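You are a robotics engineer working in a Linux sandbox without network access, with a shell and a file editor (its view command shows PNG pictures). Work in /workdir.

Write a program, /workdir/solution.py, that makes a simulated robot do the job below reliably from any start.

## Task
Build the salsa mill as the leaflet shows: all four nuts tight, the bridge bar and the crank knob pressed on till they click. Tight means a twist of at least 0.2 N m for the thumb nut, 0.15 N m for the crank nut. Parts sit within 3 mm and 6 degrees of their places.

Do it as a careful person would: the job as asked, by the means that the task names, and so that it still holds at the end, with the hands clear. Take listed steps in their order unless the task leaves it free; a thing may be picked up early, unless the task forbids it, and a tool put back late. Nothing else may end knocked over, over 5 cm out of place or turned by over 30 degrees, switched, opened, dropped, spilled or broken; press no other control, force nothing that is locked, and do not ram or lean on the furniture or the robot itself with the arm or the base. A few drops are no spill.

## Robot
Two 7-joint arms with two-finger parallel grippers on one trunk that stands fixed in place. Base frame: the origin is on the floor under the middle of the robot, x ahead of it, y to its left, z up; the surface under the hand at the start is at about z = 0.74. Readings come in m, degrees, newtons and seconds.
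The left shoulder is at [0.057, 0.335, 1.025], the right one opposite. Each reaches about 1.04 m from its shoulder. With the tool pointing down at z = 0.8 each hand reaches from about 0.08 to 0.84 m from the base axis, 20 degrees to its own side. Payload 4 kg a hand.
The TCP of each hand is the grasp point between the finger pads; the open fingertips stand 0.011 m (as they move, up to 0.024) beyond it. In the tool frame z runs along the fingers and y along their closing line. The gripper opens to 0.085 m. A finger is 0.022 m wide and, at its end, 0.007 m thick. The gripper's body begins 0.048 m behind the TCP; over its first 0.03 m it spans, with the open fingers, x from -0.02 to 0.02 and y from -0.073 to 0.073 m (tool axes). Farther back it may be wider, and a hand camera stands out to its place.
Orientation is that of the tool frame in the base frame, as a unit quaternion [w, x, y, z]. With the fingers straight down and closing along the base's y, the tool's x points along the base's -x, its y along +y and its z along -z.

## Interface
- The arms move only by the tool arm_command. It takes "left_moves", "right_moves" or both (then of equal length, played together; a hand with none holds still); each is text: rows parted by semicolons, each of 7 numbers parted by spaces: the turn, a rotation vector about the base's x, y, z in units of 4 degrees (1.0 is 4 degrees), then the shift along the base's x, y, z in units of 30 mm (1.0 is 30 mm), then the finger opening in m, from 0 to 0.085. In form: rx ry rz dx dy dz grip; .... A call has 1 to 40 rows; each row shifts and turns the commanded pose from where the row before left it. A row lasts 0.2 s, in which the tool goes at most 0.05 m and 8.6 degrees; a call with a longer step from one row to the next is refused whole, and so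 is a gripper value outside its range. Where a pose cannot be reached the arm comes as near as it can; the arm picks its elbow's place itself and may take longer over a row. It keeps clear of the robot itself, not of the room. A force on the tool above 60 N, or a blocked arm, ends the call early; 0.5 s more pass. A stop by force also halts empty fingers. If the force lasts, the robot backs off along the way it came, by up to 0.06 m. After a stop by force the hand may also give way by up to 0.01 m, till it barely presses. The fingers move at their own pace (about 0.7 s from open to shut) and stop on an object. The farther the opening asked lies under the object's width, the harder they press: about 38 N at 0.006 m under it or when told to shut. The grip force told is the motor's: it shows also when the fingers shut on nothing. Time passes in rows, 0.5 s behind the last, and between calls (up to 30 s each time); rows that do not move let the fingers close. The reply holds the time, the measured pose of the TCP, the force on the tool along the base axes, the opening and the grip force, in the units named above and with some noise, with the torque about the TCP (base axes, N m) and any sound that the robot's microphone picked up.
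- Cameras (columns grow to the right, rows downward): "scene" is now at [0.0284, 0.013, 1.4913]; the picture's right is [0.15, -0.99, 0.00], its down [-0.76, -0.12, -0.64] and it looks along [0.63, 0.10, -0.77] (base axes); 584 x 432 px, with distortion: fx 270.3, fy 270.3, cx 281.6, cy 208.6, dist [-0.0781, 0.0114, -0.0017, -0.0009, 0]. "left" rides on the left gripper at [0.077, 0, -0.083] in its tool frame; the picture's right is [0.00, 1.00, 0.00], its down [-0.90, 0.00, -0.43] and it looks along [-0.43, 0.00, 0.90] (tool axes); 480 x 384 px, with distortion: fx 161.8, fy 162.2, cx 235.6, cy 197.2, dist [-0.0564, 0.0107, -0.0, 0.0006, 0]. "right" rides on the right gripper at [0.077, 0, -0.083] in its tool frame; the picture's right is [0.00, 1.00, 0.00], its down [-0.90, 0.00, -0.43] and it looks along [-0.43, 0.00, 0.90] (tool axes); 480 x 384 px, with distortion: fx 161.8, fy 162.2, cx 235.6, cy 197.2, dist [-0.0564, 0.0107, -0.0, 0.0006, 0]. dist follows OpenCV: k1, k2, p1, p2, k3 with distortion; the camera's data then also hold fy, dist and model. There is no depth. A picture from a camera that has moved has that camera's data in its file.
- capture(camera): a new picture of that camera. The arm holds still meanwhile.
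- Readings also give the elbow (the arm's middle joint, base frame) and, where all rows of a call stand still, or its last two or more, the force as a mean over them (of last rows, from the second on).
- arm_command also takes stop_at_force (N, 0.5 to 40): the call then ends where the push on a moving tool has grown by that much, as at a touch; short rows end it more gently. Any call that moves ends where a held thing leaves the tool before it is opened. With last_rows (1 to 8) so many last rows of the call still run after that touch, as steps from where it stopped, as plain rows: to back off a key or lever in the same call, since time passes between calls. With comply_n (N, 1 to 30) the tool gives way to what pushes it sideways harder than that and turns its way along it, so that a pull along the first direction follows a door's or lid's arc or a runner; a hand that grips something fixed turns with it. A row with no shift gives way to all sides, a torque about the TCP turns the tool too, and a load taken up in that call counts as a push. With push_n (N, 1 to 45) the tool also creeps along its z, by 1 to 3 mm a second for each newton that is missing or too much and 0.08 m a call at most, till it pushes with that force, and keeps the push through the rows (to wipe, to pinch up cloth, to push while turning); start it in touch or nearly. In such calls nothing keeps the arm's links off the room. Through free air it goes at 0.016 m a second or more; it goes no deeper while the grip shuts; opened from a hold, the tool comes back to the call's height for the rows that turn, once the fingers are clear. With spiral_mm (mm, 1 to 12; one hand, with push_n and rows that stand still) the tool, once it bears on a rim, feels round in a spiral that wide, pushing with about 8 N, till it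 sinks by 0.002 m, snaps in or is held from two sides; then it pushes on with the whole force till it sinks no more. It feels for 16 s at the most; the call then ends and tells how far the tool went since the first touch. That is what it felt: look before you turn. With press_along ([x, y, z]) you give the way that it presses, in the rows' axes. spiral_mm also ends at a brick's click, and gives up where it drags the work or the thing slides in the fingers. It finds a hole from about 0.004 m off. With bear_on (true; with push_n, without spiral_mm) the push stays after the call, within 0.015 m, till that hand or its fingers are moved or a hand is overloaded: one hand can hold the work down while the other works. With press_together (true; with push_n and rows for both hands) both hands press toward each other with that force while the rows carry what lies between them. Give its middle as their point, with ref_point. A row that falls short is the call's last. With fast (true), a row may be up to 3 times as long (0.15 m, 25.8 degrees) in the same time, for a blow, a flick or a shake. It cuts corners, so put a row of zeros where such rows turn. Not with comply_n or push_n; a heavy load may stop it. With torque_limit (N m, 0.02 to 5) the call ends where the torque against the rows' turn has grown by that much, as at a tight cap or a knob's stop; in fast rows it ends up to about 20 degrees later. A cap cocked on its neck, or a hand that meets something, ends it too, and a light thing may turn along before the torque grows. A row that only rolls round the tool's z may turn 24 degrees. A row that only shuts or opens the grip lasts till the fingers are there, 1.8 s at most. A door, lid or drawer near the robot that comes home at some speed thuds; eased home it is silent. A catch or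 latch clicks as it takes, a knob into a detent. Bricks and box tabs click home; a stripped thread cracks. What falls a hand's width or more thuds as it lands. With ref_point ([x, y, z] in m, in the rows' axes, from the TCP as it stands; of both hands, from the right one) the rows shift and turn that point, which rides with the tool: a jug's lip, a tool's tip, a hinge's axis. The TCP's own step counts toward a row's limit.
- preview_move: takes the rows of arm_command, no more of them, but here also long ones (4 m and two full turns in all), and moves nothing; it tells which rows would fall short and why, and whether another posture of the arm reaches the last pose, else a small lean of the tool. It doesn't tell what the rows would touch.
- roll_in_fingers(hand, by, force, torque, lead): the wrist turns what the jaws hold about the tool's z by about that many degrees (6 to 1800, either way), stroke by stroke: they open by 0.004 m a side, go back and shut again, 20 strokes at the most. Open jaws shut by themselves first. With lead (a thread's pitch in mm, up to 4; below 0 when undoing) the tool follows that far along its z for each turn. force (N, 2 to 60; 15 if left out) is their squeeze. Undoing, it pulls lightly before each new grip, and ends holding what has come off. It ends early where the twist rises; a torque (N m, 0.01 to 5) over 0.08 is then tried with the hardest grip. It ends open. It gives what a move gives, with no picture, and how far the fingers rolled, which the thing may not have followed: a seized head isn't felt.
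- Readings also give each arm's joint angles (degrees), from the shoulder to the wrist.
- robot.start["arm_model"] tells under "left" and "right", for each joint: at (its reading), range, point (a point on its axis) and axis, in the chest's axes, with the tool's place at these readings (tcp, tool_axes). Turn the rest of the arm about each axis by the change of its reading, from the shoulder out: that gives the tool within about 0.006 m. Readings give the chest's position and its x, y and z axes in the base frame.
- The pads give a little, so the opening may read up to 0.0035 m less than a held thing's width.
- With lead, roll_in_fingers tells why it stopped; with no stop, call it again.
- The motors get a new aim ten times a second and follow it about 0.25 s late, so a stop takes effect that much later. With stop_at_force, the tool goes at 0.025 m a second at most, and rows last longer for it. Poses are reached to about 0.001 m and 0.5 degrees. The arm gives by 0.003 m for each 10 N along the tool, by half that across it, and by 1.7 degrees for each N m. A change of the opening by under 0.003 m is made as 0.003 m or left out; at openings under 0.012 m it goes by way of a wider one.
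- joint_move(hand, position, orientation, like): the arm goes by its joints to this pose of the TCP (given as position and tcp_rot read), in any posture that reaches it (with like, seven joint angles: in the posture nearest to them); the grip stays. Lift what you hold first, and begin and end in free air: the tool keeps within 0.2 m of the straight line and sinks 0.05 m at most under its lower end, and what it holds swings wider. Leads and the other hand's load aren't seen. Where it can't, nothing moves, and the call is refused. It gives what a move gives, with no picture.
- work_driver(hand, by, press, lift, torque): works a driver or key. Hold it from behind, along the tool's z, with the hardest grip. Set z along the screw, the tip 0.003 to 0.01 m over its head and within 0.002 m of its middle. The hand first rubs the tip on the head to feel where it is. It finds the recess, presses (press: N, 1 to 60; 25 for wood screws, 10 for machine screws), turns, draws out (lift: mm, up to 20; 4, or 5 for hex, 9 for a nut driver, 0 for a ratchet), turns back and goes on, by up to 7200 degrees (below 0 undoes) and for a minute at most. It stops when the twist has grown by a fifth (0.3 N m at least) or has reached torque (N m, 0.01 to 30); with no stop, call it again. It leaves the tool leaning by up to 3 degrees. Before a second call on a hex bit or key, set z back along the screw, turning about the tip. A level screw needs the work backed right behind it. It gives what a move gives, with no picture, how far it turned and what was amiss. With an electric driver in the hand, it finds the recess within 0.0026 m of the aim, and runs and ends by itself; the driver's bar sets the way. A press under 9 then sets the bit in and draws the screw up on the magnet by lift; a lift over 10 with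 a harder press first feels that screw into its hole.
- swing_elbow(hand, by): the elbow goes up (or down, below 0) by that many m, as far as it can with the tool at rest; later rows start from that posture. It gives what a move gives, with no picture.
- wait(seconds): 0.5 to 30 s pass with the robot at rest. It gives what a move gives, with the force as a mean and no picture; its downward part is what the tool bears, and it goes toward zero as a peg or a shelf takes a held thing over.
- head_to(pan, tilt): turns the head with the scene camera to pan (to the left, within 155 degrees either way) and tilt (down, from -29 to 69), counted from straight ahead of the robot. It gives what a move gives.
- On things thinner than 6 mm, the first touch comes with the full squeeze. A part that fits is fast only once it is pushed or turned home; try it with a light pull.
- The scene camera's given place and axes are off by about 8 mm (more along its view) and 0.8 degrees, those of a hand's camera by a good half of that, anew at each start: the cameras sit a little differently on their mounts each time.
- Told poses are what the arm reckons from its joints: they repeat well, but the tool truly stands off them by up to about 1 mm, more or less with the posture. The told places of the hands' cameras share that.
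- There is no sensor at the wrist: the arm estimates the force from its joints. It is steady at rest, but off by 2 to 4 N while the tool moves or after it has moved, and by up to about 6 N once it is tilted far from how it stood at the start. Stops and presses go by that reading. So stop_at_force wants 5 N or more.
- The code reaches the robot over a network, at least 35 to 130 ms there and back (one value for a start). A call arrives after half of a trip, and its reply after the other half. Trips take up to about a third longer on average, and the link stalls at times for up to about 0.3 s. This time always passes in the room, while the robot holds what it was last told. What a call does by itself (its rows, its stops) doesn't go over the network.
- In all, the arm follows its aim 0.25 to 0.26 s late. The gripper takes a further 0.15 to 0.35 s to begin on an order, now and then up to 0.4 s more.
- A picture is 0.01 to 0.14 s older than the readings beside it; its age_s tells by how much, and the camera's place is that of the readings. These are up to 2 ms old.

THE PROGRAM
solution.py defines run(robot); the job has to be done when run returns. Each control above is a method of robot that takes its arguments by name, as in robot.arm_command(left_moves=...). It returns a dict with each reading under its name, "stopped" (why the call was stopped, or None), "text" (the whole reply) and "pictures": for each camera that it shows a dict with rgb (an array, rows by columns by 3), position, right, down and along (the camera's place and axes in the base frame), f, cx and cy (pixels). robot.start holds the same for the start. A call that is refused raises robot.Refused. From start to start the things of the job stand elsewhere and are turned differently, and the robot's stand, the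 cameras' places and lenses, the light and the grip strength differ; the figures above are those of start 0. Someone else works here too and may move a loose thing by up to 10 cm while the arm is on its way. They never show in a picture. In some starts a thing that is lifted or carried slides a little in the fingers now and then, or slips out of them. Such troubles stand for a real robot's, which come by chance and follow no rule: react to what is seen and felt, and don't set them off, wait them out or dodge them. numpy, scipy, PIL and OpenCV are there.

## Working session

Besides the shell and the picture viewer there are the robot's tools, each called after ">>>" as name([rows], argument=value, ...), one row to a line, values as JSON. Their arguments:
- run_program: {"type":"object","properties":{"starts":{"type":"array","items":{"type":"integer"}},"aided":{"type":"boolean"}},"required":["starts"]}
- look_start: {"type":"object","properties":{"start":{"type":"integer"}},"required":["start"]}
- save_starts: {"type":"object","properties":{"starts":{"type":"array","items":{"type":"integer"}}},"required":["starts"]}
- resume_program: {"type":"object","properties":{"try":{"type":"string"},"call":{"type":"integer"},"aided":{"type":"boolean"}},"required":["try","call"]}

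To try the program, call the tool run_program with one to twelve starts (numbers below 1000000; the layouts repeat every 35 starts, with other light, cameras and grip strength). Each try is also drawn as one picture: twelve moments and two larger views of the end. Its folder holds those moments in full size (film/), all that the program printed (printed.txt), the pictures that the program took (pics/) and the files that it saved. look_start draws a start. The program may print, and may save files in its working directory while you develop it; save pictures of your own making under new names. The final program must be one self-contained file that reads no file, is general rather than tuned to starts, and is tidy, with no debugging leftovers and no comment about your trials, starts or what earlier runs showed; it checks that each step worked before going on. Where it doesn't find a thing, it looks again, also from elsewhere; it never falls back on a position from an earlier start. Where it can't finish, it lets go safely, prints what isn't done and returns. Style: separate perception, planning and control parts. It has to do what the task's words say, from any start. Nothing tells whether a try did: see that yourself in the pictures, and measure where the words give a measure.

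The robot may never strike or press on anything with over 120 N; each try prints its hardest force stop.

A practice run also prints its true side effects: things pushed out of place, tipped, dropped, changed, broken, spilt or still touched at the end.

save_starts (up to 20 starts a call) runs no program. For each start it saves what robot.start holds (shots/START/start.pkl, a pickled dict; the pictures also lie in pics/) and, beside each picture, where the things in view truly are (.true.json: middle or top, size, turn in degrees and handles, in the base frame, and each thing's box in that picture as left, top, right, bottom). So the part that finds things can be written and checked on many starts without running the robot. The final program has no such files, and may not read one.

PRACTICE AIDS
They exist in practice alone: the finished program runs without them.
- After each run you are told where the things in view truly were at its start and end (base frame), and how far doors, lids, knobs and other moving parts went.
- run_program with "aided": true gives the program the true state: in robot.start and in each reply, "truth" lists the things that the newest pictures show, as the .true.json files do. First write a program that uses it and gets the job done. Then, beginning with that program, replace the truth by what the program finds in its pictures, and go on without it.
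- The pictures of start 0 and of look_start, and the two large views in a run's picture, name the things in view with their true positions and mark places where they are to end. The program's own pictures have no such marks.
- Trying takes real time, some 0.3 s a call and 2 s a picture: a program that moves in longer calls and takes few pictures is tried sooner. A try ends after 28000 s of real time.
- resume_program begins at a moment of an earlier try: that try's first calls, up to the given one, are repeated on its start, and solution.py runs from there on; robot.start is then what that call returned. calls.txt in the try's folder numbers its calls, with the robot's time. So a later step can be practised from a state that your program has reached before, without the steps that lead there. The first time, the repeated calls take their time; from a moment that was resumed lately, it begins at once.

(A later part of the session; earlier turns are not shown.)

```bash
cd /workdir; cat src/h_scene.py src/p_arm.py
```

```text
# ======================================================================================
# Perception: the scene
# ======================================================================================

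class Load:
    """A thing between the fingers: its pose in the tool's frame, and the point of it that they pinch."""

    def __init__(self, thing, tool, grasp):
        hold = tool.inverse() @ thing.pose
        self.hold = hold.shifted(-Y_AXIS * hold.apply(grasp.pinched)[1])
        self.thing, self.width, self.pinched = thing, grasp.width, grasp.pinched

    @property
    def grasp(self):
        return Grasp(self.hold.inverse(), self.pinched, self.width)

    def measure(self, view, known):
        """Finds the thing in the hand, where it may have slid or swung; tells whether it is there."""
        shape, pose = self.thing.kind.shape, view.tool @ self.hold
        closing, others = view.tool.R[:, 1], blockers(Thing(self.thing.kind, pose), known)
        axes = upright((0, 0, 0), azimuth(closing) - 90).R
        prior = looseness((0.6 * MM, 0.7 * MM), 2.5 * MM, (2.5, 5), 2.5, axes)

        def fit(slide, swing):
            seed = pose.turned(turn(closing, swing), pose.apply(self.pinched)).raised(-slide * MM)
            found, score = refine(shape, seed, [view], prior, others, (2.5, 1.5, 1, 0.6), self.pinched)
            return score - 0.04 * bool(slide or swing) - 0.001 * (abs(slide) + abs(swing)), found

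        fits = [fit(slide, 0) for slide in (0, -5, 5, 10, 16, 23)]
        if max(score for score, _ in fits) < 0.55 or self.thing.kind is KNOB:  # a swung knob looks much the same
            fits += [fit(slide, swing) for slide in (0, 7, 15) for swing in (-45, -28, -13, 13, 28, 45)]
        score, found = max(fits, key=lambda fit: fit[0])
        note("in hand", self.thing.kind.name, round(score, 2), len(fits), mm(found.apply(self.pinched) - pose.apply(self.pinched), 1), np.degrees(rotvec_of(found.R @ pose.R.T) @ axes).round(1))  #DEV
        if score < 0.3:
            return False
        self.hold, self.thing.pose = view.tool.inverse() @ found, found
        return True


class Scene:
    """What is known of the table and the things on it."""

    def __init__(self):
        self.things, self.ruled_out = [], []
        self.low, self.high = np.array([0.24, -0.74, TABLE_Z]), np.array([1.08, 0.82, TABLE_Z + 0.128])

    def of(self, kind):
        return [thing for thing in self.things if thing.kind is kind]

    def loose(self, kind=None):
        return [thing for thing in self.things if thing.kind in PARTS and thing.kind is not BASE
                and thing.host is None and kind in (None, thing.kind)]

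    def carried_by(self, thing):
        """A thing and all that is built onto it."""
        return [thing] + [part for other in self.things if other.host is thing for part in self.carried_by(other)]

    def besides(self, thing):
        left_out = self.carried_by(thing)
        return [other for other in self.things if other not in left_out]

    def shift(self, thing, pose):
        change = pose @ thing.pose.inverse()
        change.R = spin(rotvec_of(change.R))
        for part in self.carried_by(thing):
            part.pose = change @ part.pose

    def take_stock(self, views):
        """Finds the table's edges, the leaflet, the boards and the parts in views of the whole table."""
        search = Search(views, self.low, self.high)
        self.low[0], self.low[1], self.high[1] = search.layers.table_bounds()
        search.low, search.high = self.low + [0.33, 0, 0], self.high
        search.known += self.leaflet_in(search)
        search.low, expected = self.low, {}
        for kind in PARTS:
            found = search.find(kind, kind.count, expected.get(kind, ()))
            board = self.board_under(found[0], views, search.known) if found and kind in BOARDS else None
            if board:
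                search.known.append(board)
                expected.update({stored: [board.pose @ Pose(np.array(place) * MM) for place in places]
                                 for stored, places in STORED_BESIDE[kind].items()})
        self.things = search.known

    @staticmethod
    def leaflet_in(search):
        """The leaflet that stands at the back of the table, in a list that is empty if it is not to be seen."""
        seeds = [pose.shifted(pose.R[:, 1] * side) for side in (0, -0.03, 0.03)
                 for pose in search.guesses(LEAFLET, [UP], TABLE_Z, 2, range(-30, 31, 3))]
        fits = [Thing(LEAFLET, *refine(LEAFLET.shape, seed, search.views, looseness(0.01, 0.5 * MM, 0.3, 3),
                                       blurs=(3, 2, 1))) for seed in seeds]
        note("leaflet", [(round(fit.score, 2), mm(fit.pose.p), round(fit.pose.yaw)) for fit in fits])  #DEV
        return sorted((fit for fit in fits if fit.score > 0.4), key=lambda fit: -fit.score)[:1]

    @staticmethod
    def board_under(part, views, known):
        """The board on whose blocks the ring or the bar lies; it also tells which way round the part is."""
        kind, fits = BOARDS[part.kind], []
        for yaw in range(0, 360, 120 if part.kind is RING else 180):
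            board = Thing(kind, upright([*part.pose.p[:2], BOARD_Z + 0.012], part.pose.yaw + yaw))
            board.pose, board.score = refine(kind.shape, board.pose, best_views(board, views, 6),
                                             looseness(4 * MM, 0.1 * MM, 0.02, 2), blockers(board, known), (3, 2, 1))
            fits.append((board.score, yaw, board))
        score, yaw, board = max(fits)
        note("board", part.kind.name, round(score, 2), yaw, mm(board.pose.p), round(board.pose.yaw))  #DEV
        if score < 0.25:
            return None
        part.pose = part.pose @ upright((0, 0, 0), yaw)
        return board

    def search_near(self, views, point, distance, without=None):
        """A search round a point; by the mill it also covers what may lie on the mill."""
        low, high = np.maximum(point - distance, self.low), np.minimum(point + distance, self.high)
        low[2], high[2] = TABLE_Z, TABLE_Z + 0.3
        return Search(views, low, np.maximum(high, low + 0.04), self.besides(without), self.ruled_out)

    def top_near(self, point):
        """The highest level that something near a point may have come to rest on."""
        tops = [part.cloud[:, 2].max() for base in self.of(BASE) if norm((base.pose.p - point)[:2]) < 0.25
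                for part in self.carried_by(base)]
        return max(tops + [BOARD_Z + 0.025])

    def confirm(self, thing, views):
        """Finds a loose thing again in close views, at or near its place; tells whether it is there."""
        search = self.search_near(views, thing.middle, 0.11 + thing.kind.shape.radius, thing)
        highest = max(thing.cloud[:, 2].min() + 0.01, BOARD_Z + 0.014)
        found = search.find(thing.kind, expected=[thing.pose], highest=highest)
        if found:
            pose = found[0].pose
            if thing.kind.period:
                turns = np.arange(0, 360, thing.kind.period)
                pose = min((pose @ upright((0, 0, 0), yaw) for yaw in turns), key=lambda p: turn_between(p, thing.pose))
            self.shift(thing, pose)
        return bool(found)

    def is_still_there(self, thing, view):
        """Checks a thing's pose in one more view, and sharpens it."""
        pose, score = refine(thing.kind.shape, thing.pose, [view], looseness(2 * MM, 0.7 * MM, 1, 2),
                             blockers(thing, self.besides(thing)))
        note("still there", thing.kind.name, round(score, 2), mm(pose.p - thing.pose.p, 1), round(turn_between(pose, thing.pose), 1))  #DEV
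        if score < 0.38 or norm(pose.apply(thing.kind.shape.middle) - thing.middle) > 4 * MM:
            return False
        self.shift(thing, pose)
        return True

    def sits_at(self, thing, goal, views):
        """Whether a thing shows at a goal better than it does caught somewhere above it."""
        shape, others = thing.kind.shape, blockers(thing, self.besides(thing))
        pose, score = refine(shape, goal, views, looseness(1.5 * MM, 1.5 * MM, 2, 3), others, (2.5, 1.5, 1, 0.6))
        rivals = [refine(shape, goal.raised(rise * MM), views, looseness(2 * MM, 4 * MM, 8, 8), others, (3, 2, 1, 0.6))
                  for rise in (5, 12, 22)]
        note("sits", thing.kind.name, round(score, 2), mm(pose.p - goal.p, 1), round(turn_between(pose, goal), 1), [(round(s, 2), mm(p.p - goal.p)) for p, s in rivals])  #DEV
        if score < max(0.35, *(rival - 0.05 for _, rival in rivals)):
            return False
        thing.pose = pose
        return True

    def nut_is_down(self, nut, goal, views):
        """Measures how high a nut stands on its thread; tells whether it is down at its goal."""
        fits = [refine(nut.kind.shape, goal.raised(rise * MM), views, looseness(1 * MM, 2 * MM, 1, 1),
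                       blockers(nut, self.besides(nut))) for rise in (0, 3, 6)]
        nut.pose, score = max(fits, key=lambda fit: fit[1])
        note("nut", round(score, 2), mm(nut.pose.p - goal.p, 1))  #DEV
        return score > 0.35 and nut.pose.p[2] - goal.p[2] < 2 * MM

    def refresh_neighbours(self, thing, views):
        """Sharpens the poses of the loose things next to one, as far as the views show them well."""
        for other in self.loose():
            if other is not thing and other.near(thing, 0.05):
                fit = fit_thing(other.kind, other.pose, views, self.besides(other))
                if fit.score > 0.6:
                    other.pose = fit.pose

    @property
    def base(self):
        return self.of(BASE)[0]

    def mill_shape(self):
        return Assembly([(part.kind.shape, part.pose) for part in self.carried_by(self.base)])

    def follow_mill(self, views, seed=None):
        """Fits the mill as a whole, standing on the table; tells whether it is about where it was thought to be."""
        base = self.base
        seed = seed or upright([*base.pose.p[:2], TABLE_Z], base.pose.yaw)
        others = [(thing.kind.shape, thing.pose) for thing in self.loose() if thing.near(base, 0.15)]
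        pose, score = refine(self.mill_shape(), seed, views, looseness(3 * MM, 0.5 * MM, 0.001, 2), others, (3, 2, 1, 0.6))
        note("  mill", round(score, 2), mm(pose.p - base.pose.p, 1), round(wrap(pose.yaw - base.pose.yaw), 1), mm(pose.p, 1))  #DEV
        if score > 0.36:
            self.shift(base, pose)
        return score > 0.36

    def find_mill(self, views):
        """Finds the mill again after it has been shifted and turned, by its large round parts."""
        base, shape = self.base, self.mill_shape()
        search, places = self.search_near(views, base.middle, 0.23, base), [base.pose]
        for part in self.carried_by(base):
            if part.kind.roundish:
                places += search.guesses(part.kind, [UP], part.pose.p[2] + 4 * MM, 2)
        seeds = [upright([*place.p[:2], TABLE_Z], base.pose.yaw + yaw) for place in places for yaw in range(-60, 60, 4)]
        return self.follow_mill(views, max(seeds, key=lambda seed: backing(shape, seed, views[:2], ())))

    def follow_part(self, part, views):
        """Fits a part of the mill within the play that its seat leaves it; rotor and crank may have turned far."""
        turnable = part.kind in (ROTOR, CRANK)
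        prior, others = looseness(0.6 * MM, 0.01 * MM, 0.01, 3 if turnable else 0.5), blockers(part, self.things)

        def fit(angle):
            found, score = refine(part.kind.shape, part.pose.turned(turn(UP, angle)), views, prior, others,
                                  (2.5, 1.5, 1, 0.6), pivot=np.zeros(3))
            return score - 0.03 * bool(angle), found

        angles = (0, -6, 6, -13, 13, -22, 22) if turnable and len(views) > 1 else (0,)
        score, pose = max(map(fit, angles), key=lambda fit: fit[0])
        note("  part", part.kind.name, round(score, 2), mm(pose.p - part.pose.p, 1), round(wrap(pose.yaw - part.pose.yaw), 1), round(pose.tilt, 1))  #DEV
        if score > 0.5 and norm(pose.p - part.pose.p) < 3 * MM:
            self.shift(part, pose if part.kind is CRANK else Pose(pose.p, part.pose.R))
            part.pose = pose
        elif part.kind is CRANK and len(views) > 1:
            self.find_crank(part, views)

    def find_crank(self, crank, views):
        """Turns the rotor with the crank on it to where the views show that, if it has gone a long way round."""
        others = blockers(crank, self.besides(crank))
        worth = {angle: backing(CRANK.shape, crank.pose.turned(turn(UP, angle)), views[:2], others)
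                 for angle in range(-180, 180, 3)}
        angle = max(worth, key=worth.get)
        note("find crank", angle, round(worth[angle], 2), round(max(worth[near] for near in range(-21, 22, 3)), 2))  #DEV
        if worth[angle] > 1.25 * max(worth[near] for near in range(-21, 22, 3)):
            self.shift(crank.host, crank.host.pose.turned(turn(UP, angle)))

    def follow_seat(self, host, views):
        """Fits the mill, and then those of its parts that may have moved on it under or beside a host."""
        if not self.follow_mill(views):
            return False
        for part in self.carried_by(self.base):
            if part.kind in (ROTOR, CRANK) or part is host and part.kind in (HOPPER, SIEVE):
                self.follow_part(part, views)
        return True

    def stray(self, hopper, views):
        """How far the hopper stands off the base's axis."""
        mill, places = self.carried_by(self.base), []
        for parts in ([hopper, *self.of(BAR)], [part for part in mill if part not in self.carried_by(hopper)]):
            others = [(other.kind.shape, other.pose) for other in mill if other not in parts]
            places.append(refine(Assembly([(part.kind.shape, part.pose) for part in parts]), parts[0].pose, views,
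                                 looseness(2 * MM, 0.3 * MM, 0.001, 1), others, (2.5, 1.5, 1, 0.6))[0].p)
        self.shift(hopper, hopper.pose.shifted((places[0] - hopper.pose.p) * [1, 1, 0]))
        return (places[0] - places[1]) * [1, 1, 0]

    def skew(self, crank, views):
        """By how much the crank is turned against the square of its shaft, as the rotor's paddles tell."""
        rotor = crank.host
        square = rotor.pose.yaw + wrap(crank.pose.yaw - rotor.pose.yaw, 90)
        fits = [refine(PADDLES, upright(rotor.pose.p, square + angle), views, looseness(MM, MM, 0.01, 2),
                       blockers(rotor, self.things), (2, 1.5, 1, 0.6), np.zeros(3)) for angle in range(-9, 10, 3)]
        rotor.pose = upright(rotor.pose.p, max(fits, key=lambda fit: fit[1])[0].yaw)
        return wrap(crank.pose.yaw - rotor.pose.yaw, 90)

    def build_in(self, thing, host, goal):
        """Notes that a thing sits on a host: where it was seen, but at the goal's height and as upright."""
        seen = min(alike_poses(thing), key=lambda pose: pose.tilt)
        thing.pose, thing.host = seen.turned(shortest_turn(seen.axis, goal.axis)).raised(goal.p[2] - seen.p[2]), host


# ======================================================================================
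# Control: one arm
# ======================================================================================

class Setback(Exception):
    """A step did not go as planned; the job may look again and retry."""


class Dropped(Setback):
    """A thing has slipped out of the fingers."""

    def __init__(self, thing):
        super().__init__(f"the {thing.kind.name} slipped out of the fingers")
        self.thing = thing


class Link:
    """The connection to the robot; keeps its latest readings and counts the clicks that it has heard."""

    def __init__(self, robot):
        self.robot, self.readings, self.clicks = robot, robot.start, 0

    def call(self, name, **arguments):
        try:
            reply = getattr(self.robot, name)(**arguments)
        except self.robot.Refused as refusal:
            raise Setback(f"{name} was refused: {refusal}") from refusal
        if "left_position" in reply:
            self.readings = reply
        sounds = [line for line in reply.get("text", "").splitlines() if line.startswith("heard")]
        self.clicks += any("snap" in line or "click" in line for line in sounds)
        return reply


class Arm:
    """One arm with its gripper and camera. Each move starts from the measured pose, and so makes up for the last."""

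    MOST_ROWS = 40

    def __init__(self, link, name):
        self.link, self.name, self.side = link, name, 1 if name == "left" else -1
        start = link.robot.start
        self.reach = Reach(start["arm_model"][name], Pose(start["chest position"], np.array(start["chest axes"]).T))
        self.camera, self.load = Camera(), None
        self.asked = min(self.opening, FULL_OPENING)

    def reading(self, key):
        return self.link.readings[f"{self.name}_{key}"]

    @property
    def pose(self):
        w, x, y, z = self.reading("tcp_rot")
        return Pose(self.reading("position"), Rotation.from_quat([x, y, z, w]).as_matrix())

    @property
    def opening(self):
        return self.reading("gripper_width")

    @property
    def force(self):
        return np.array(self.reading("wrist_force"))

    @property
    def roll(self):
        return self.reading("joint angles")[6] * self.reach.roll_sense

    @property
    def is_wound_up(self):
        """Whether the shoulder's joints have wandered so far that the first one may soon meet its end."""
        _, forward, twist = self.reading("joint angles")[:3]
        return forward < 0 or abs(twist) > 75

    def is_at(self, pose, distance=4 * MM, angle=3):
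        return norm(self.pose.p - pose.p) < distance and turn_between(self.pose, pose) < angle

    def body(self, opening):
        """Points on the hand, as it is and at another opening, and on its load, in the tool's frame."""
        parts = [hand_at(width).skin[::3] for width in (self.opening, self.opening if self.load else opening)]
        return np.vstack(parts + ([self.load.hold.apply(self.load.thing.kind.shape.cloud[::3])] if self.load else []))

    def rows(self, poses):
        rows = []
        for before, after in zip(poses, poses[1:]):
            numbers = [*np.degrees(rotvec_of(after.R @ before.R.T)) / 4, *(after.p - before.p) / 0.03, self.asked]
            rows.append(" ".join(f"{number:.5f}" for number in numbers))
        return {f"{self.name}_moves": "; ".join(rows)}

    def play(self, poses, **options):
        """Runs through dense poses; tells whether they ran to their end."""
        poses = [self.pose, *poses]
        for first in range(0, len(poses) - 1, self.MOST_ROWS):
            reply = self.link.call("arm_command", **self.rows(poses[first:first + self.MOST_ROWS + 1]), **options)
            if self.load:
                load = self.load
                load.thing.pose = self.pose @ load.hold
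                if "left the tool" in reply["text"] or self.opening < MM:
                    self.load = None
                    raise Dropped(load.thing)
            if reply["stopped"] or "out of reach" in reply["text"]:
                return False
        return True

    def move(self, *waypoints, step=0.04, **options):
        poses = self.reach.route(self.pose, self.roll, waypoints, step, 7.5)
        return self.play(poses + poses[-1:], **options)

    def feel(self, *waypoints, force=12, step=5 * MM):
        """A slow move that ends at a touch; tells whether it ran to its end."""
        return self.move(*waypoints, step=step, stop_at_force=force)

    def unwind(self, tool):
        """Goes by the joints to a pose in free air, into the posture with the elbow up; stays if there is no way."""
        x, y, z, w = Rotation.from_matrix(tool.R).as_quat()
        inward = -self.side * azimuth(tool.p - self.reach.shoulder)
        like = [inward, 25, 0, 80, 0, 75, self.reach.posture(tool)[4] * self.reach.roll_sense]
        with contextlib.suppress(Setback):
            self.link.call("joint_move", hand=self.name, position=tool.p.tolist(), orientation=[w, x, y, z], like=like)
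        note("unwind", self.name, self.reading("joint angles"))  #DEV

    def can_follow(self, waypoints):
        poses = self.reach.route(self.pose, self.roll, waypoints, 0.15, 40)
        try:
            return "every row is in reach" in self.link.call("preview_move", **self.rows([self.pose, *poses]))["text"]
        except Setback:
            return True

    def grip(self, opening):
        if opening:
            self.load = None
        self.asked = float(np.clip(opening, 0, FULL_OPENING))
        self.play([self.pose])

    def search_hole(self, radius):
        """Bears down lightly and feels round in a spiral till the load sinks."""
        self.play([self.pose] * 3, push_n=10, spiral_mm=radius / MM, press_along=[0, 0, -1])

    def roll_bearing(self, angle, force, **options):
        """Turns the hand about the upright through its TCP while it bears down; tells whether it turned all the way."""
        start = self.pose
        poses = [start.turned(turn(UP, angle * share)) for share in np.r_[np.zeros(4), np.linspace(0, 1, 20)]]
        return self.play(poses, push_n=force, **options)

    def twist(self, angle, pitch, torque):
        """Turns what lies between the jaws; returns by how much, and why it stopped if it did."""
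        reply = self.link.call("roll_in_fingers", hand=self.name, by=angle, lead=np.copysign(pitch / MM, angle),
                               torque=torque)
        self.asked = float(np.clip(self.opening, 0, FULL_OPENING))
        return reply.get("fingers rolled", 0), reply["stopped"] or ""

    def look(self):
        self.link.call("wait", seconds=0.5)
        picture = self.link.call("capture", camera=self.name)["pictures"][self.name]
        return View(picture, self.camera, self.reading("position"), self.opening)
```

```bash
cd /workdir; cat src/c_models.py src/g_search.py
```

```text
# ======================================================================================
# The things of the job
# ======================================================================================

TABLE_Z, BOARD_Z = 0.740, 0.752
ROD_CIRCLE = 80
RODS = [tuple(ROD_CIRCLE * heading(angle)[:2]) for angle in (90, 210, 330)]

# Tones (brightness, redness, yellowness; see View.tones) with their spreads.
TONES = {"table": ((0, 0, 0), (0.22, 0.07, 0.09)), "wood": ((0.7, 0.23, 0.41), (0.25, 0.07, 0.09)),
         "red": ((0.2, 0.9, 0.28), (0.5, 0.25, 0.18)), "white": ((1.0, 0.01, 0.02), (0.35, 0.08, 0.1)),
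         "steel": ((0.5, 0.04, 0.06), (0.35, 0.08, 0.12)), "black": ((-0.5, 0.05, 0.08), (0.25, 0.13, 0.2)),
         "brown": ((0.35, 0.28, 0.45), (0.3, 0.07, 0.1)), "yellow": ((0.35, 0.26, 1.2), (0.5, 0.1, 0.3)),
         "brass": ((0.35, 0.23, 0.82), (0.5, 0.1, 0.2))}


class Kind:
    """A sort of thing.

    period: the turn about its z that leaves it alike; 0 if it is round.
    rests: the ways it can lie, as tilt and azimuth of the direction in it that then points up; usual ones first.
    roundish: seen from above it is so nearly round that its yaw takes a search of its own.
    either_end: it is alike upside down.
    slender: its sides look the same when it is slid along its x.
    """

    def __init__(self, name, tone, shape, period=0, rests=(0,), count=1, roundish=False, either_end=False,
                 slender=False):
        self.name, self.tone, self.shape, self.period, self.count = name, tone, shape, period, count
        self.roundish, self.either_end, self.slender = roundish, either_end, slender
        rests = [rest if isinstance(rest, tuple) else (rest, 0) for rest in rests]
        self.rests = [turn(UP, about) @ turn(Y_AXIS, tilt) @ UP for tilt, about in rests]


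def nut_shape(bore, head):
    return Shape([Lathe([(bore, 0), (8, 0), (8, 6), (head, 6), (head, 16), (bore, 16)])], step=1.2)


def board_shape(middle, fittings):
    """A board with its pegs and blocks, in the frame of the part that lies 12 mm above it on those blocks."""
    return Shape([Box((*middle, -18), (310, 340, 12)), *fittings], step=6)


BASE = Kind("base", "white", Shape([
    Lathe([(0, 0), (97, 0), (100, 3.5), (100, 19.5), (0, 19.5)]), tube(39.3, 42.5, 19.5, 23.5),
    *[pin(4, 19.5, 148, at, 1.2) for at in RODS]], step=3), period=120, roundish=True)
BOWL = Kind("bowl", "white", Shape([
    Lathe([(0, 0), (36, 0), (50, 30), (50, 58), (46.4, 58), (46.4, 30), (31, 6), (0, 6)])], step=3), rests=(0, 65, 180))
LEG = Kind("leg", "brown", Shape([tube(4.7, 10.8, 0, 100)]), rests=(0, 90), count=3, either_end=True)
RING = Kind("ring", "red", Shape([
    Lathe([(55, 0), (71, 0), (71, 8), (57, 8), (55, 6)]), *[tube(5, 12.6, 0, 8, at) for at in RODS],
    *[Box((x, y, 12), (6, 5, 8)) for x in (-67, 67) for y in (-10, 10)]], step=2.5),
    period=360, roundish=True)
THUMB_NUT = Kind("thumb nut", "brass", nut_shape(4.4, 12.5), rests=(0, 90, 180), count=3)
HOPPER = Kind("hopper", "steel", Shape([
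    Lathe([(43.6, 0), (52, 0), (54, 3), (54, 20), (61, 20), (61, 23), (57, 24), (67.6, 60), (64.5, 60), (51.2, 20),
           (51.2, 4), (43.6, 4)]),
    *[Box((x, 0, 58.5), (25, 23.6, 3)) for x in (-77.5, 77.5)], *[pin(3, 60, 74, (x, 0), 1) for x in (-80, 80)],
    *[Box((x, 0, 23), (14, 10, 5)) for x in (-64, 64)]], step=3),
    period=180, rests=(0, (70, 90), (168, 90)), roundish=True)
SIEVE = Kind("sieve", "white", Shape([pin(49.3, 0, 3), pin(7.7, 3, 26, chamfer=1.5)], step=2.5), rests=(0, 152))
PADDLES = Shape([Box((28 * side, 0, 8.6), (34, 25.8, 2.6), turn(X_AXIS, 32 * side)) for side in (-1, 1)], step=1.2)
ROTOR = Kind("rotor", "yellow", Shape([
    Lathe([(9.3, 0), (13, 0), (13, 30), (0, 30), (0, 26), (9.3, 26)]), pin(6.2, 30, 66), Box((0, 0, 70), (8, 8, 8)),
    pin(2.4, 74, 86, chamfer=0.7), *PADDLES.bodies]), period=180, rests=(0, (90, 90)))
SPRING = Kind("spring", "steel", Shape([tube(7.4, 9.8, 0, 22)], step=1.2), rests=(0, 90), either_end=True)
BAR = Kind("bar", "red", Shape([Box((0, 0, 4), (180, 26, 8))],
                               [pin(7.5, 0, 8), *[pin(3.7, 0, 8, (x, 0)) for x in (-80, 80)]]),
           period=180, rests=(0, (90, 90)), either_end=True, slender=True)
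CRANK = Kind("crank", "white", Shape([Box((32, 0, 4), (86, 22, 8)), pin(3.7, 8, 32, (64, 0), 1)],
                                     [Box((0, 0, 4), (9.3, 9.3, 8))], step=1.5),
             period=360, rests=(0, (99, 90), (99, -90), 162), slender=True)
KNOB = Kind("knob", "red", Shape([
    Lathe([(4.5, 0), (10.3, 0), (10.8, 23), (14, 33), (14, 38), (8.5, 44), (0, 44), (0, 26), (4.5, 26)])], step=1.5),
    rests=(83.6, 0, 180))
CRANK_NUT = Kind("crank nut", "black", nut_shape(3.6, 13.2), rests=(0, 90, 180))
PARTS = [BASE, RING, BAR, HOPPER, BOWL, SIEVE, CRANK, LEG, ROTOR, KNOB, THUMB_NUT, CRANK_NUT, SPRING]

# How high on its host a nut sits when it is down, its thread's pitch, and the torque that it is tightened to.
Thread = collections.namedtuple("Thread", "seated pitch torque")
THUMB_THREAD, CRANK_THREAD = Thread(128 * MM, 1.25 * MM, 0.35), Thread(76 * MM, 1.0 * MM, 0.26)

LEAFLET = Kind("leaflet", "white", Shape([Box((77, 0, 131), (4, 424, 302), turn(Y_AXIS, 30))], step=8), period=360)
BOARDS = {
    RING: Kind("ring's board", "wood", board_shape((51, -57), [
        *[pin(3, -12, 6, (x, -191)) for x in (-75, -15, 45)], *[pin(3, -12, 18, (175, y)) for y in (-41, 19, 79)],
        *[Box(63 * heading(angle) - 6 * UP, (15, 15, 12)) for angle in (30, 150, 270)]]), period=360),
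    BAR: Kind("bar's board", "wood", board_shape((60, 144), [
        pin(5, -12, 6, (46, 60)), pin(7, -12, 6, (161, 125)), pin(3, -12, 6, (180, 280)), pin(3, -12, 6, (180, 220)),
        *[Box((x, 0, -6), (12, 34, 12)) for x in (-47, 47, 135, 175)]]), period=360),
}
STORED_AT = {BASE: TABLE_Z, LEG: BOARD_Z, RING: BOARD_Z + 0.012, BAR: BOARD_Z + 0.012, CRANK: BOARD_Z + 0.012}
STORED_BESIDE = {RING: {LEG: [(175, y, -12) for y in (-41, 19, 79)]}, BAR: {CRANK: [(122, 0, 0)]}}


def tip_depth(opening):
    """How far the fingertips stand beyond the TCP; the fingers swing on links."""
    link = 57 * MM
    return 24.3 * MM - link + np.sqrt(link ** 2 - (opening / 2 - 6 * MM) ** 2)


def hand_boxes(opening):
    """The gripper with its camera and wrist as boxes in the tool frame; the two pads come first."""
    half, tip = opening / 2 / MM, tip_depth(opening) / MM
    pads, links = [], []
    for side in (-1, 1):
        pads.append(Box((0, side * (half + 3.6), tip - 19), (22, 7.2, 38)))
        links.append(Box((0, side * (half + 10), tip - 23), (22, 6.5, 36)))
        links.append(Box((0, side * (half + 16), tip - 47.5), (28, 30, 13)))
        for (y0, z0), (y1, z1), width in (((half + 27, tip - 50), (57 + half / 5, -62 - half * 0.6), 36),
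                                          ((half + 7, tip - 44), (13, -68), 39)):
            slant = turn(X_AXIS, np.degrees(np.arctan2(z1 - z0, side * (y1 - y0))))
            links.append(Box((0, side * (y0 + y1) / 2, (z0 + z1) / 2),
                             (width, np.hypot(y1 - y0, z1 - z0) + 10, 13), slant))
    body = [Box((0, 0, -60), (40, 58, 24)), Box((0, 0, -85), (40, 112, 30)), Box((0, 0, -130), (76, 76, 64)),
            Box((-44, 0, -102), (29, 36, 41)), Box((53, 0, -153), (40, 98, 30)), Box((0, 0, -250), (84, 84, 180)),
            Box((70, 0, -104), (56, 30, 44))]
    return pads + links + body


class Thing:
    """A thing of some kind at a pose. Its score tells how well the pictures back that pose.

    Once it is built in, its host is the thing that it sits on; `clicked` tells whether it has snapped onto that.
    `misses` counts how often in a row the fingers have not got hold of it.
    """

    def __init__(self, kind, pose, score=1.0):
        self.kind, self.pose, self.score = kind, pose, score
        self.host, self.clicked, self.misses = None, False, 0

    @property
    def middle(self):
        return self.pose.apply(self.kind.shape.middle)

    @property
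    def cloud(self):
        return self.pose.apply(self.kind.shape.cloud)

    def near(self, other, gap=0.0):
        return norm(self.middle - other.middle) < self.kind.shape.radius + other.kind.shape.radius + gap

    def clashes(self, other):
        """Whether this thing would be in the other one, have its very edges, or lie behind the leaflet."""
        if other.kind.tone == "wood" or not self.near(other):
            return False
        if other.kind is LEAFLET:
            x, y, z = other.pose.local(self.cloud).T
            depth = (x - 0.58 * z)[np.abs(y) < 0.25]
            return len(depth) > 0 and (depth.max() > 0.008 or depth.mean() > -0.008)
        edges = self.pose.apply(self.kind.shape.points)
        return np.isfinite(cKDTree(other.cloud).query(edges, distance_upper_bound=3.5 * MM)[0]).mean() > 0.35

    def rest_error(self, rest):
        """The least turn that brings this direction of the thing, or one alike to it, straight up."""
        up = self.pose.R[2]
        if self.kind.either_end and up[2] < 0:
            rest = -rest
        period = self.kind.period or 1e-6
        rest = turn(UP, round((azimuth(up) - azimuth(rest)) / period) * period) @ rest
        return shortest_turn(self.pose.R @ rest, UP)

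    def at_rest(self):
        """The nearest pose in which it would rest flat."""
        return self.pose.turned(min(map(self.rest_error, self.kind.rests), key=turn_angle), self.middle)


def blockers(thing, things):
    """The (shape, pose) pairs that may hide some of a thing."""
    return [(other.kind.shape, other.pose) for other in things
            if other is not thing and other.kind.tone != "wood" and other.near(thing, 0.1)]


def best_views(thing, views, count):
    points = thing.cloud[spread_out(len(thing.kind.shape.cloud), 30)]
    worth = [view.shows(points).mean() / norm(view.pose.p - thing.middle) ** 2 for view in views]
    return [views[i] for i in np.argsort(worth)[::-1][:count] if worth[i] > 0]


def backing(shape, pose, views, others):
    """How well the views back a rough pose."""
    edges = Edges(shape, pose, views, 4, others)
    return edges.support(1.5).mean() if edges.count else 0


def slid_to_fit(shape, pose, views, others):
    """A pose, slid along its x to where the views back the ends and holes of a slender shape as well as its sides."""
    return max((pose @ Pose(X_AXIS * shift * MM) for shift in range(-24, 25, 2)),
               key=lambda slid: backing(shape, slid, views, others))


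def tone_share(thing, views, others):
    """The share of a thing's visible surface that has its kind's tone."""
    shape, (middle, spread) = thing.kind.shape, TONES[thing.kind.tone]
    points = shape.cloud[spread_out(len(shape.cloud), 300)]
    alike = [np.zeros(1)]
    for view in views:
        eye = thing.pose.local(view.pose.p)
        facing = thing.pose.apply(points[shape.first_hit(eye, points - eye) > 0.998])
        pixels = view.project(facing[view.shows(facing, others)])
        if len(pixels):
            tones = view.tones(sample(view.rgb, pixels[None]))[0]
            alike.append(norm((tones - middle) / spread, axis=1) < 2.5)
    return np.concatenate(alike).mean()


def fit_thing(kind, pose, views, known, any_yaw=False):
    """The thing that the views show near a pose; one that all but rests flat is taken to rest flat."""
    thing = Thing(kind, pose)
    views, others = best_views(thing, views, 5), blockers(thing, known)
    prior = looseness(5 * MM, 4 * MM, 12, 12)
    if any_yaw:
        thing.pose, _ = refine(kind.shape, pose, views, prior, others, blurs=(2.5, 1.2))
        thing.pose = max((thing.pose @ upright((0, 0, 0), yaw) for yaw in np.arange(0, kind.period, 5)),
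                         key=lambda turned: backing(kind.shape, turned, views[:3], others))
    if kind.slender:
        thing.pose, _ = refine(kind.shape, pose, views, looseness(5 * MM, MM, 0.5, 12), others, blurs=(3, 2, 1.2))
        thing.pose = slid_to_fit(kind.shape, thing.pose, views[:3], others)
    thing.pose, thing.score = refine(kind.shape, thing.pose, views, prior, others, blurs=(3.0, 2.0, 1.2, 0.8, 0.6))
    flat = thing.at_rest()
    if norm(flat.apply(kind.shape.cloud) - thing.cloud, axis=1).max() < 2.5 * MM:
        thing.pose, thing.score = refine(kind.shape, flat, views, looseness(2 * MM, 2 * MM, 0.05, 3), others, (0.8, 0.6))
    thing.score *= min(1, 0.4 + tone_share(thing, views[:3], others))
    thing.score *= 1 if turn_angle(thing.rest_error(kind.rests[0])) < 15 else 0.9
    return thing


def sharpen_mount(views, things):
    """Corrects where a camera sits on its tool, from those things in its views that stand at a known height."""
    camera = views[0].camera
    anchors = [thing for thing in things if thing.kind in STORED_AT and thing.pose.tilt < 3
               and abs(thing.pose.p[2] - STORED_AT[thing.kind]) < 0.01]
    poses = [upright([*thing.pose.p[:2], STORED_AT[thing.kind]], thing.pose.yaw) for thing in anchors]
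    prior = np.diag(np.r_[2 * MM, 2 * MM, 5 * MM, [0.005] * 3, np.tile([3 * MM, 3 * MM, 0.05], len(anchors))] ** -2)
    so_far = np.zeros(len(prior))
    for blur in (4, 3, 2, 1.2, 0.8, 0.6):
        found = []
        for (i, thing), view in itertools.product(enumerate(anchors), views):
            edges = Edges(thing.kind.shape, poses[i], [view], 2.5 * blur + 1, blockers(thing, things))
            if edges.count:
                per_shift, per_turn = np.hsplit(edges.motion, 2)
                per_turn = per_turn + np.cross(edges.centre - view.pose.p, per_shift)
                motion = np.zeros((edges.count, len(prior)))
                motion[:, :6] = -np.c_[per_shift @ view.tool.R, per_turn @ view.tool.R]
                motion[:, 6 + 3 * i:9 + 3 * i] = edges.motion[:, [0, 1, 5]]
                found.append((motion, edges.offsets, edges.strengths))
        if not found:
            return
        change = best_change(*map(np.concatenate, zip(*found)), prior, so_far, blur)
        so_far += change
        camera.mount = moved_by(camera.mount, camera.mount.p, change)
        poses = [moved_by(pose, pose.apply(thing.kind.shape.middle), np.array([x, y, 0, 0, 0, yaw]))
                 for thing, pose, (x, y, yaw) in zip(anchors, poses, change[6:].reshape(-1, 3))]
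    note("sharpened", len(anchors), mm(so_far[:3], 1), np.degrees(so_far[3:6]).round(2))  #DEV


def leaning(kind):
    """Directions of a thing that point up when it leans on a board's edge or a peg."""
    most = min(np.degrees(np.arctan2(BOARD_Z - TABLE_Z, kind.shape.radius)), 45)
    ups = {}
    for rest in kind.rests[:2 if kind.shape.radius < 0.06 else 1]:
        for angle, about in itertools.product((most / 2, most), range(0, 360, 45) if kind.period else (90, 270)):
            up = shortest_turn(UP, rest) @ turn(heading(about), angle) @ UP
            ups[tuple(up) if kind.period else round(angle_between(up, UP))] = up
    return list(ups.values())


class Search:
    """A search for things within a box of space, in some views, beside the things that are known."""

    PLAUSIBLE = 0.38

    def __init__(self, views, low, high, known=(), ruled_out=()):
        self.views, self.low, self.high = views, np.array(low), np.array(high)
        self.known, self.ruled_out = list(known), ruled_out

    def layers(self):
        return Layers(self.views, self.low, self.high)

    def free_cells(self):
        """The cells within the box that no known thing takes up."""
        layers = self.layers
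        taken = np.zeros(layers.size[[2, 0, 1]], bool)
        for thing in self.known:
            cells = np.round((thing.cloud - layers.low) / layers.CELL).astype(int)
            x, y, z = cells[((cells >= 0) & (cells < layers.size)).all(1)].T
            for rise, dx, dy in itertools.product((0,) if thing.kind.tone == "wood" else (-1, 0, 1), (-1, 0), (-1, 0)):
                taken[np.clip(z + rise, 0, len(taken) - 1), x + dx, y + dy] = True
        inside = [(self.low[i] <= layers.ticks[i]) & (layers.ticks[i] <= self.high[i]) for i in (0, 1)]
        return (~taken & inside[0][:, None] & inside[1]).ravel()

    def guesses(self, kind, ups, highest, count, yaws=None):
        """The most promising poses for a thing that rests with one of these directions up."""
        matches, free = [], self.free_cells() if ups else None
        for up in ups:
            span = 360 if abs(up[2]) < 0.9999 else 0 if kind.roundish else kind.period
            step = np.clip(np.degrees(5 * MM / kind.shape.radius), 3, 20) * (8 if kind.roundish else 1)
            matches += self.layers.matches(kind, up, yaws or np.arange(0, max(span, 1), step), highest, free)
        picked = []
        for score, pose in sorted(matches, key=lambda match: -match[0]):
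            if len(picked) == count or score < 0.12:
                break
            guess = Thing(kind, pose, score)
            twins = [other for other in picked if norm((other.middle - guess.middle)[:2]) < kind.shape.radius * 0.7]
            if len(twins) < 3 and all(angle_between(other.pose.axis, pose.axis) > 25
                                      or abs(other.middle[2] - guess.middle[2]) > 7 * MM for other in twins):
                picked.append(guess)
        return [guess.pose for guess in picked]

    def nudged(self, kind, pose):
        """The most promising poses for a thing that has been pushed a little way from this one."""
        thing = Thing(kind, pose)
        views, others = best_views(thing, self.views, 2), blockers(thing, self.known)
        poses = [pose.shifted(np.array([x, y, 0]) * MM) for x, y in itertools.product(range(-28, 29, 4), repeat=2)]
        return heapq.nlargest(4, poses, key=lambda shifted: backing(kind.shape, shifted, views, others))

    def seeds(self, kind, count, expected, highest):
        """Yields lists of poses to try: where things are expected, near there, and resting in ever less usual ways."""
        yield list(expected)
        nudged = [seed for pose in expected for seed in self.nudged(kind, pose)]
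        yield nudged + self.guesses(kind, kind.rests[:1], highest, 3 * count + 3)
        for ups in (kind.rests[1:], leaning(kind)):
            yield self.guesses(kind, ups, highest, 3 * count + 3)

    def is_new(self, thing, found):
        return (thing.score > self.PLAUSIBLE and thing.cloud[:, 2].min() > TABLE_Z - 6 * MM
                and not any(map(thing.clashes, self.known + found))
                and not any(other.kind is thing.kind and norm(other.middle - thing.middle) < 0.012
                            for other in self.ruled_out))

    def find(self, kind, count=1, expected=(), highest=BOARD_Z + 0.014):
        """Up to count things of a kind; the search ends as soon as it is sure of them."""
        fits = [fit_thing(kind, pose, self.views, self.known) for pose in expected if kind.roundish]
        sure = 0.5 if kind.shape.radius > 0.04 else 0.64

        def is_unmoved(fit):
            return any(norm(fit.pose.p - pose.p) < 5 * MM and angle_between(fit.pose.axis, pose.axis) < 6
                       for pose in expected)

        def fits_from(poses):
            return [fit_thing(kind, pose, self.views, self.known, kind.roundish) for pose in poses]

        def best():
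            picked = []
            for thing in sorted(fits, key=lambda fit: -fit.score * (1.1 if is_unmoved(fit) else 1)):
                if len(picked) < count and self.is_new(thing, picked):
                    picked.append(thing)
            return picked

        for stage, seeds in enumerate(self.seeds(kind, count, expected, highest)):
            fits += fits_from(seeds)
            fits += fits_from([thing.at_rest() for thing in best()])
            found = best()
            if len(found) == count and found[-1].score > sure and (stage or all(map(is_unmoved, found))):
                break
        note("find", kind.name, len(fits), [(round(t.score, 2), mm(t.middle), round(t.pose.tilt)) for t in sorted(fits, key=lambda fit: -fit.score)[:count + 1]], len(found))  #DEV
        self.known += found
        return found
```

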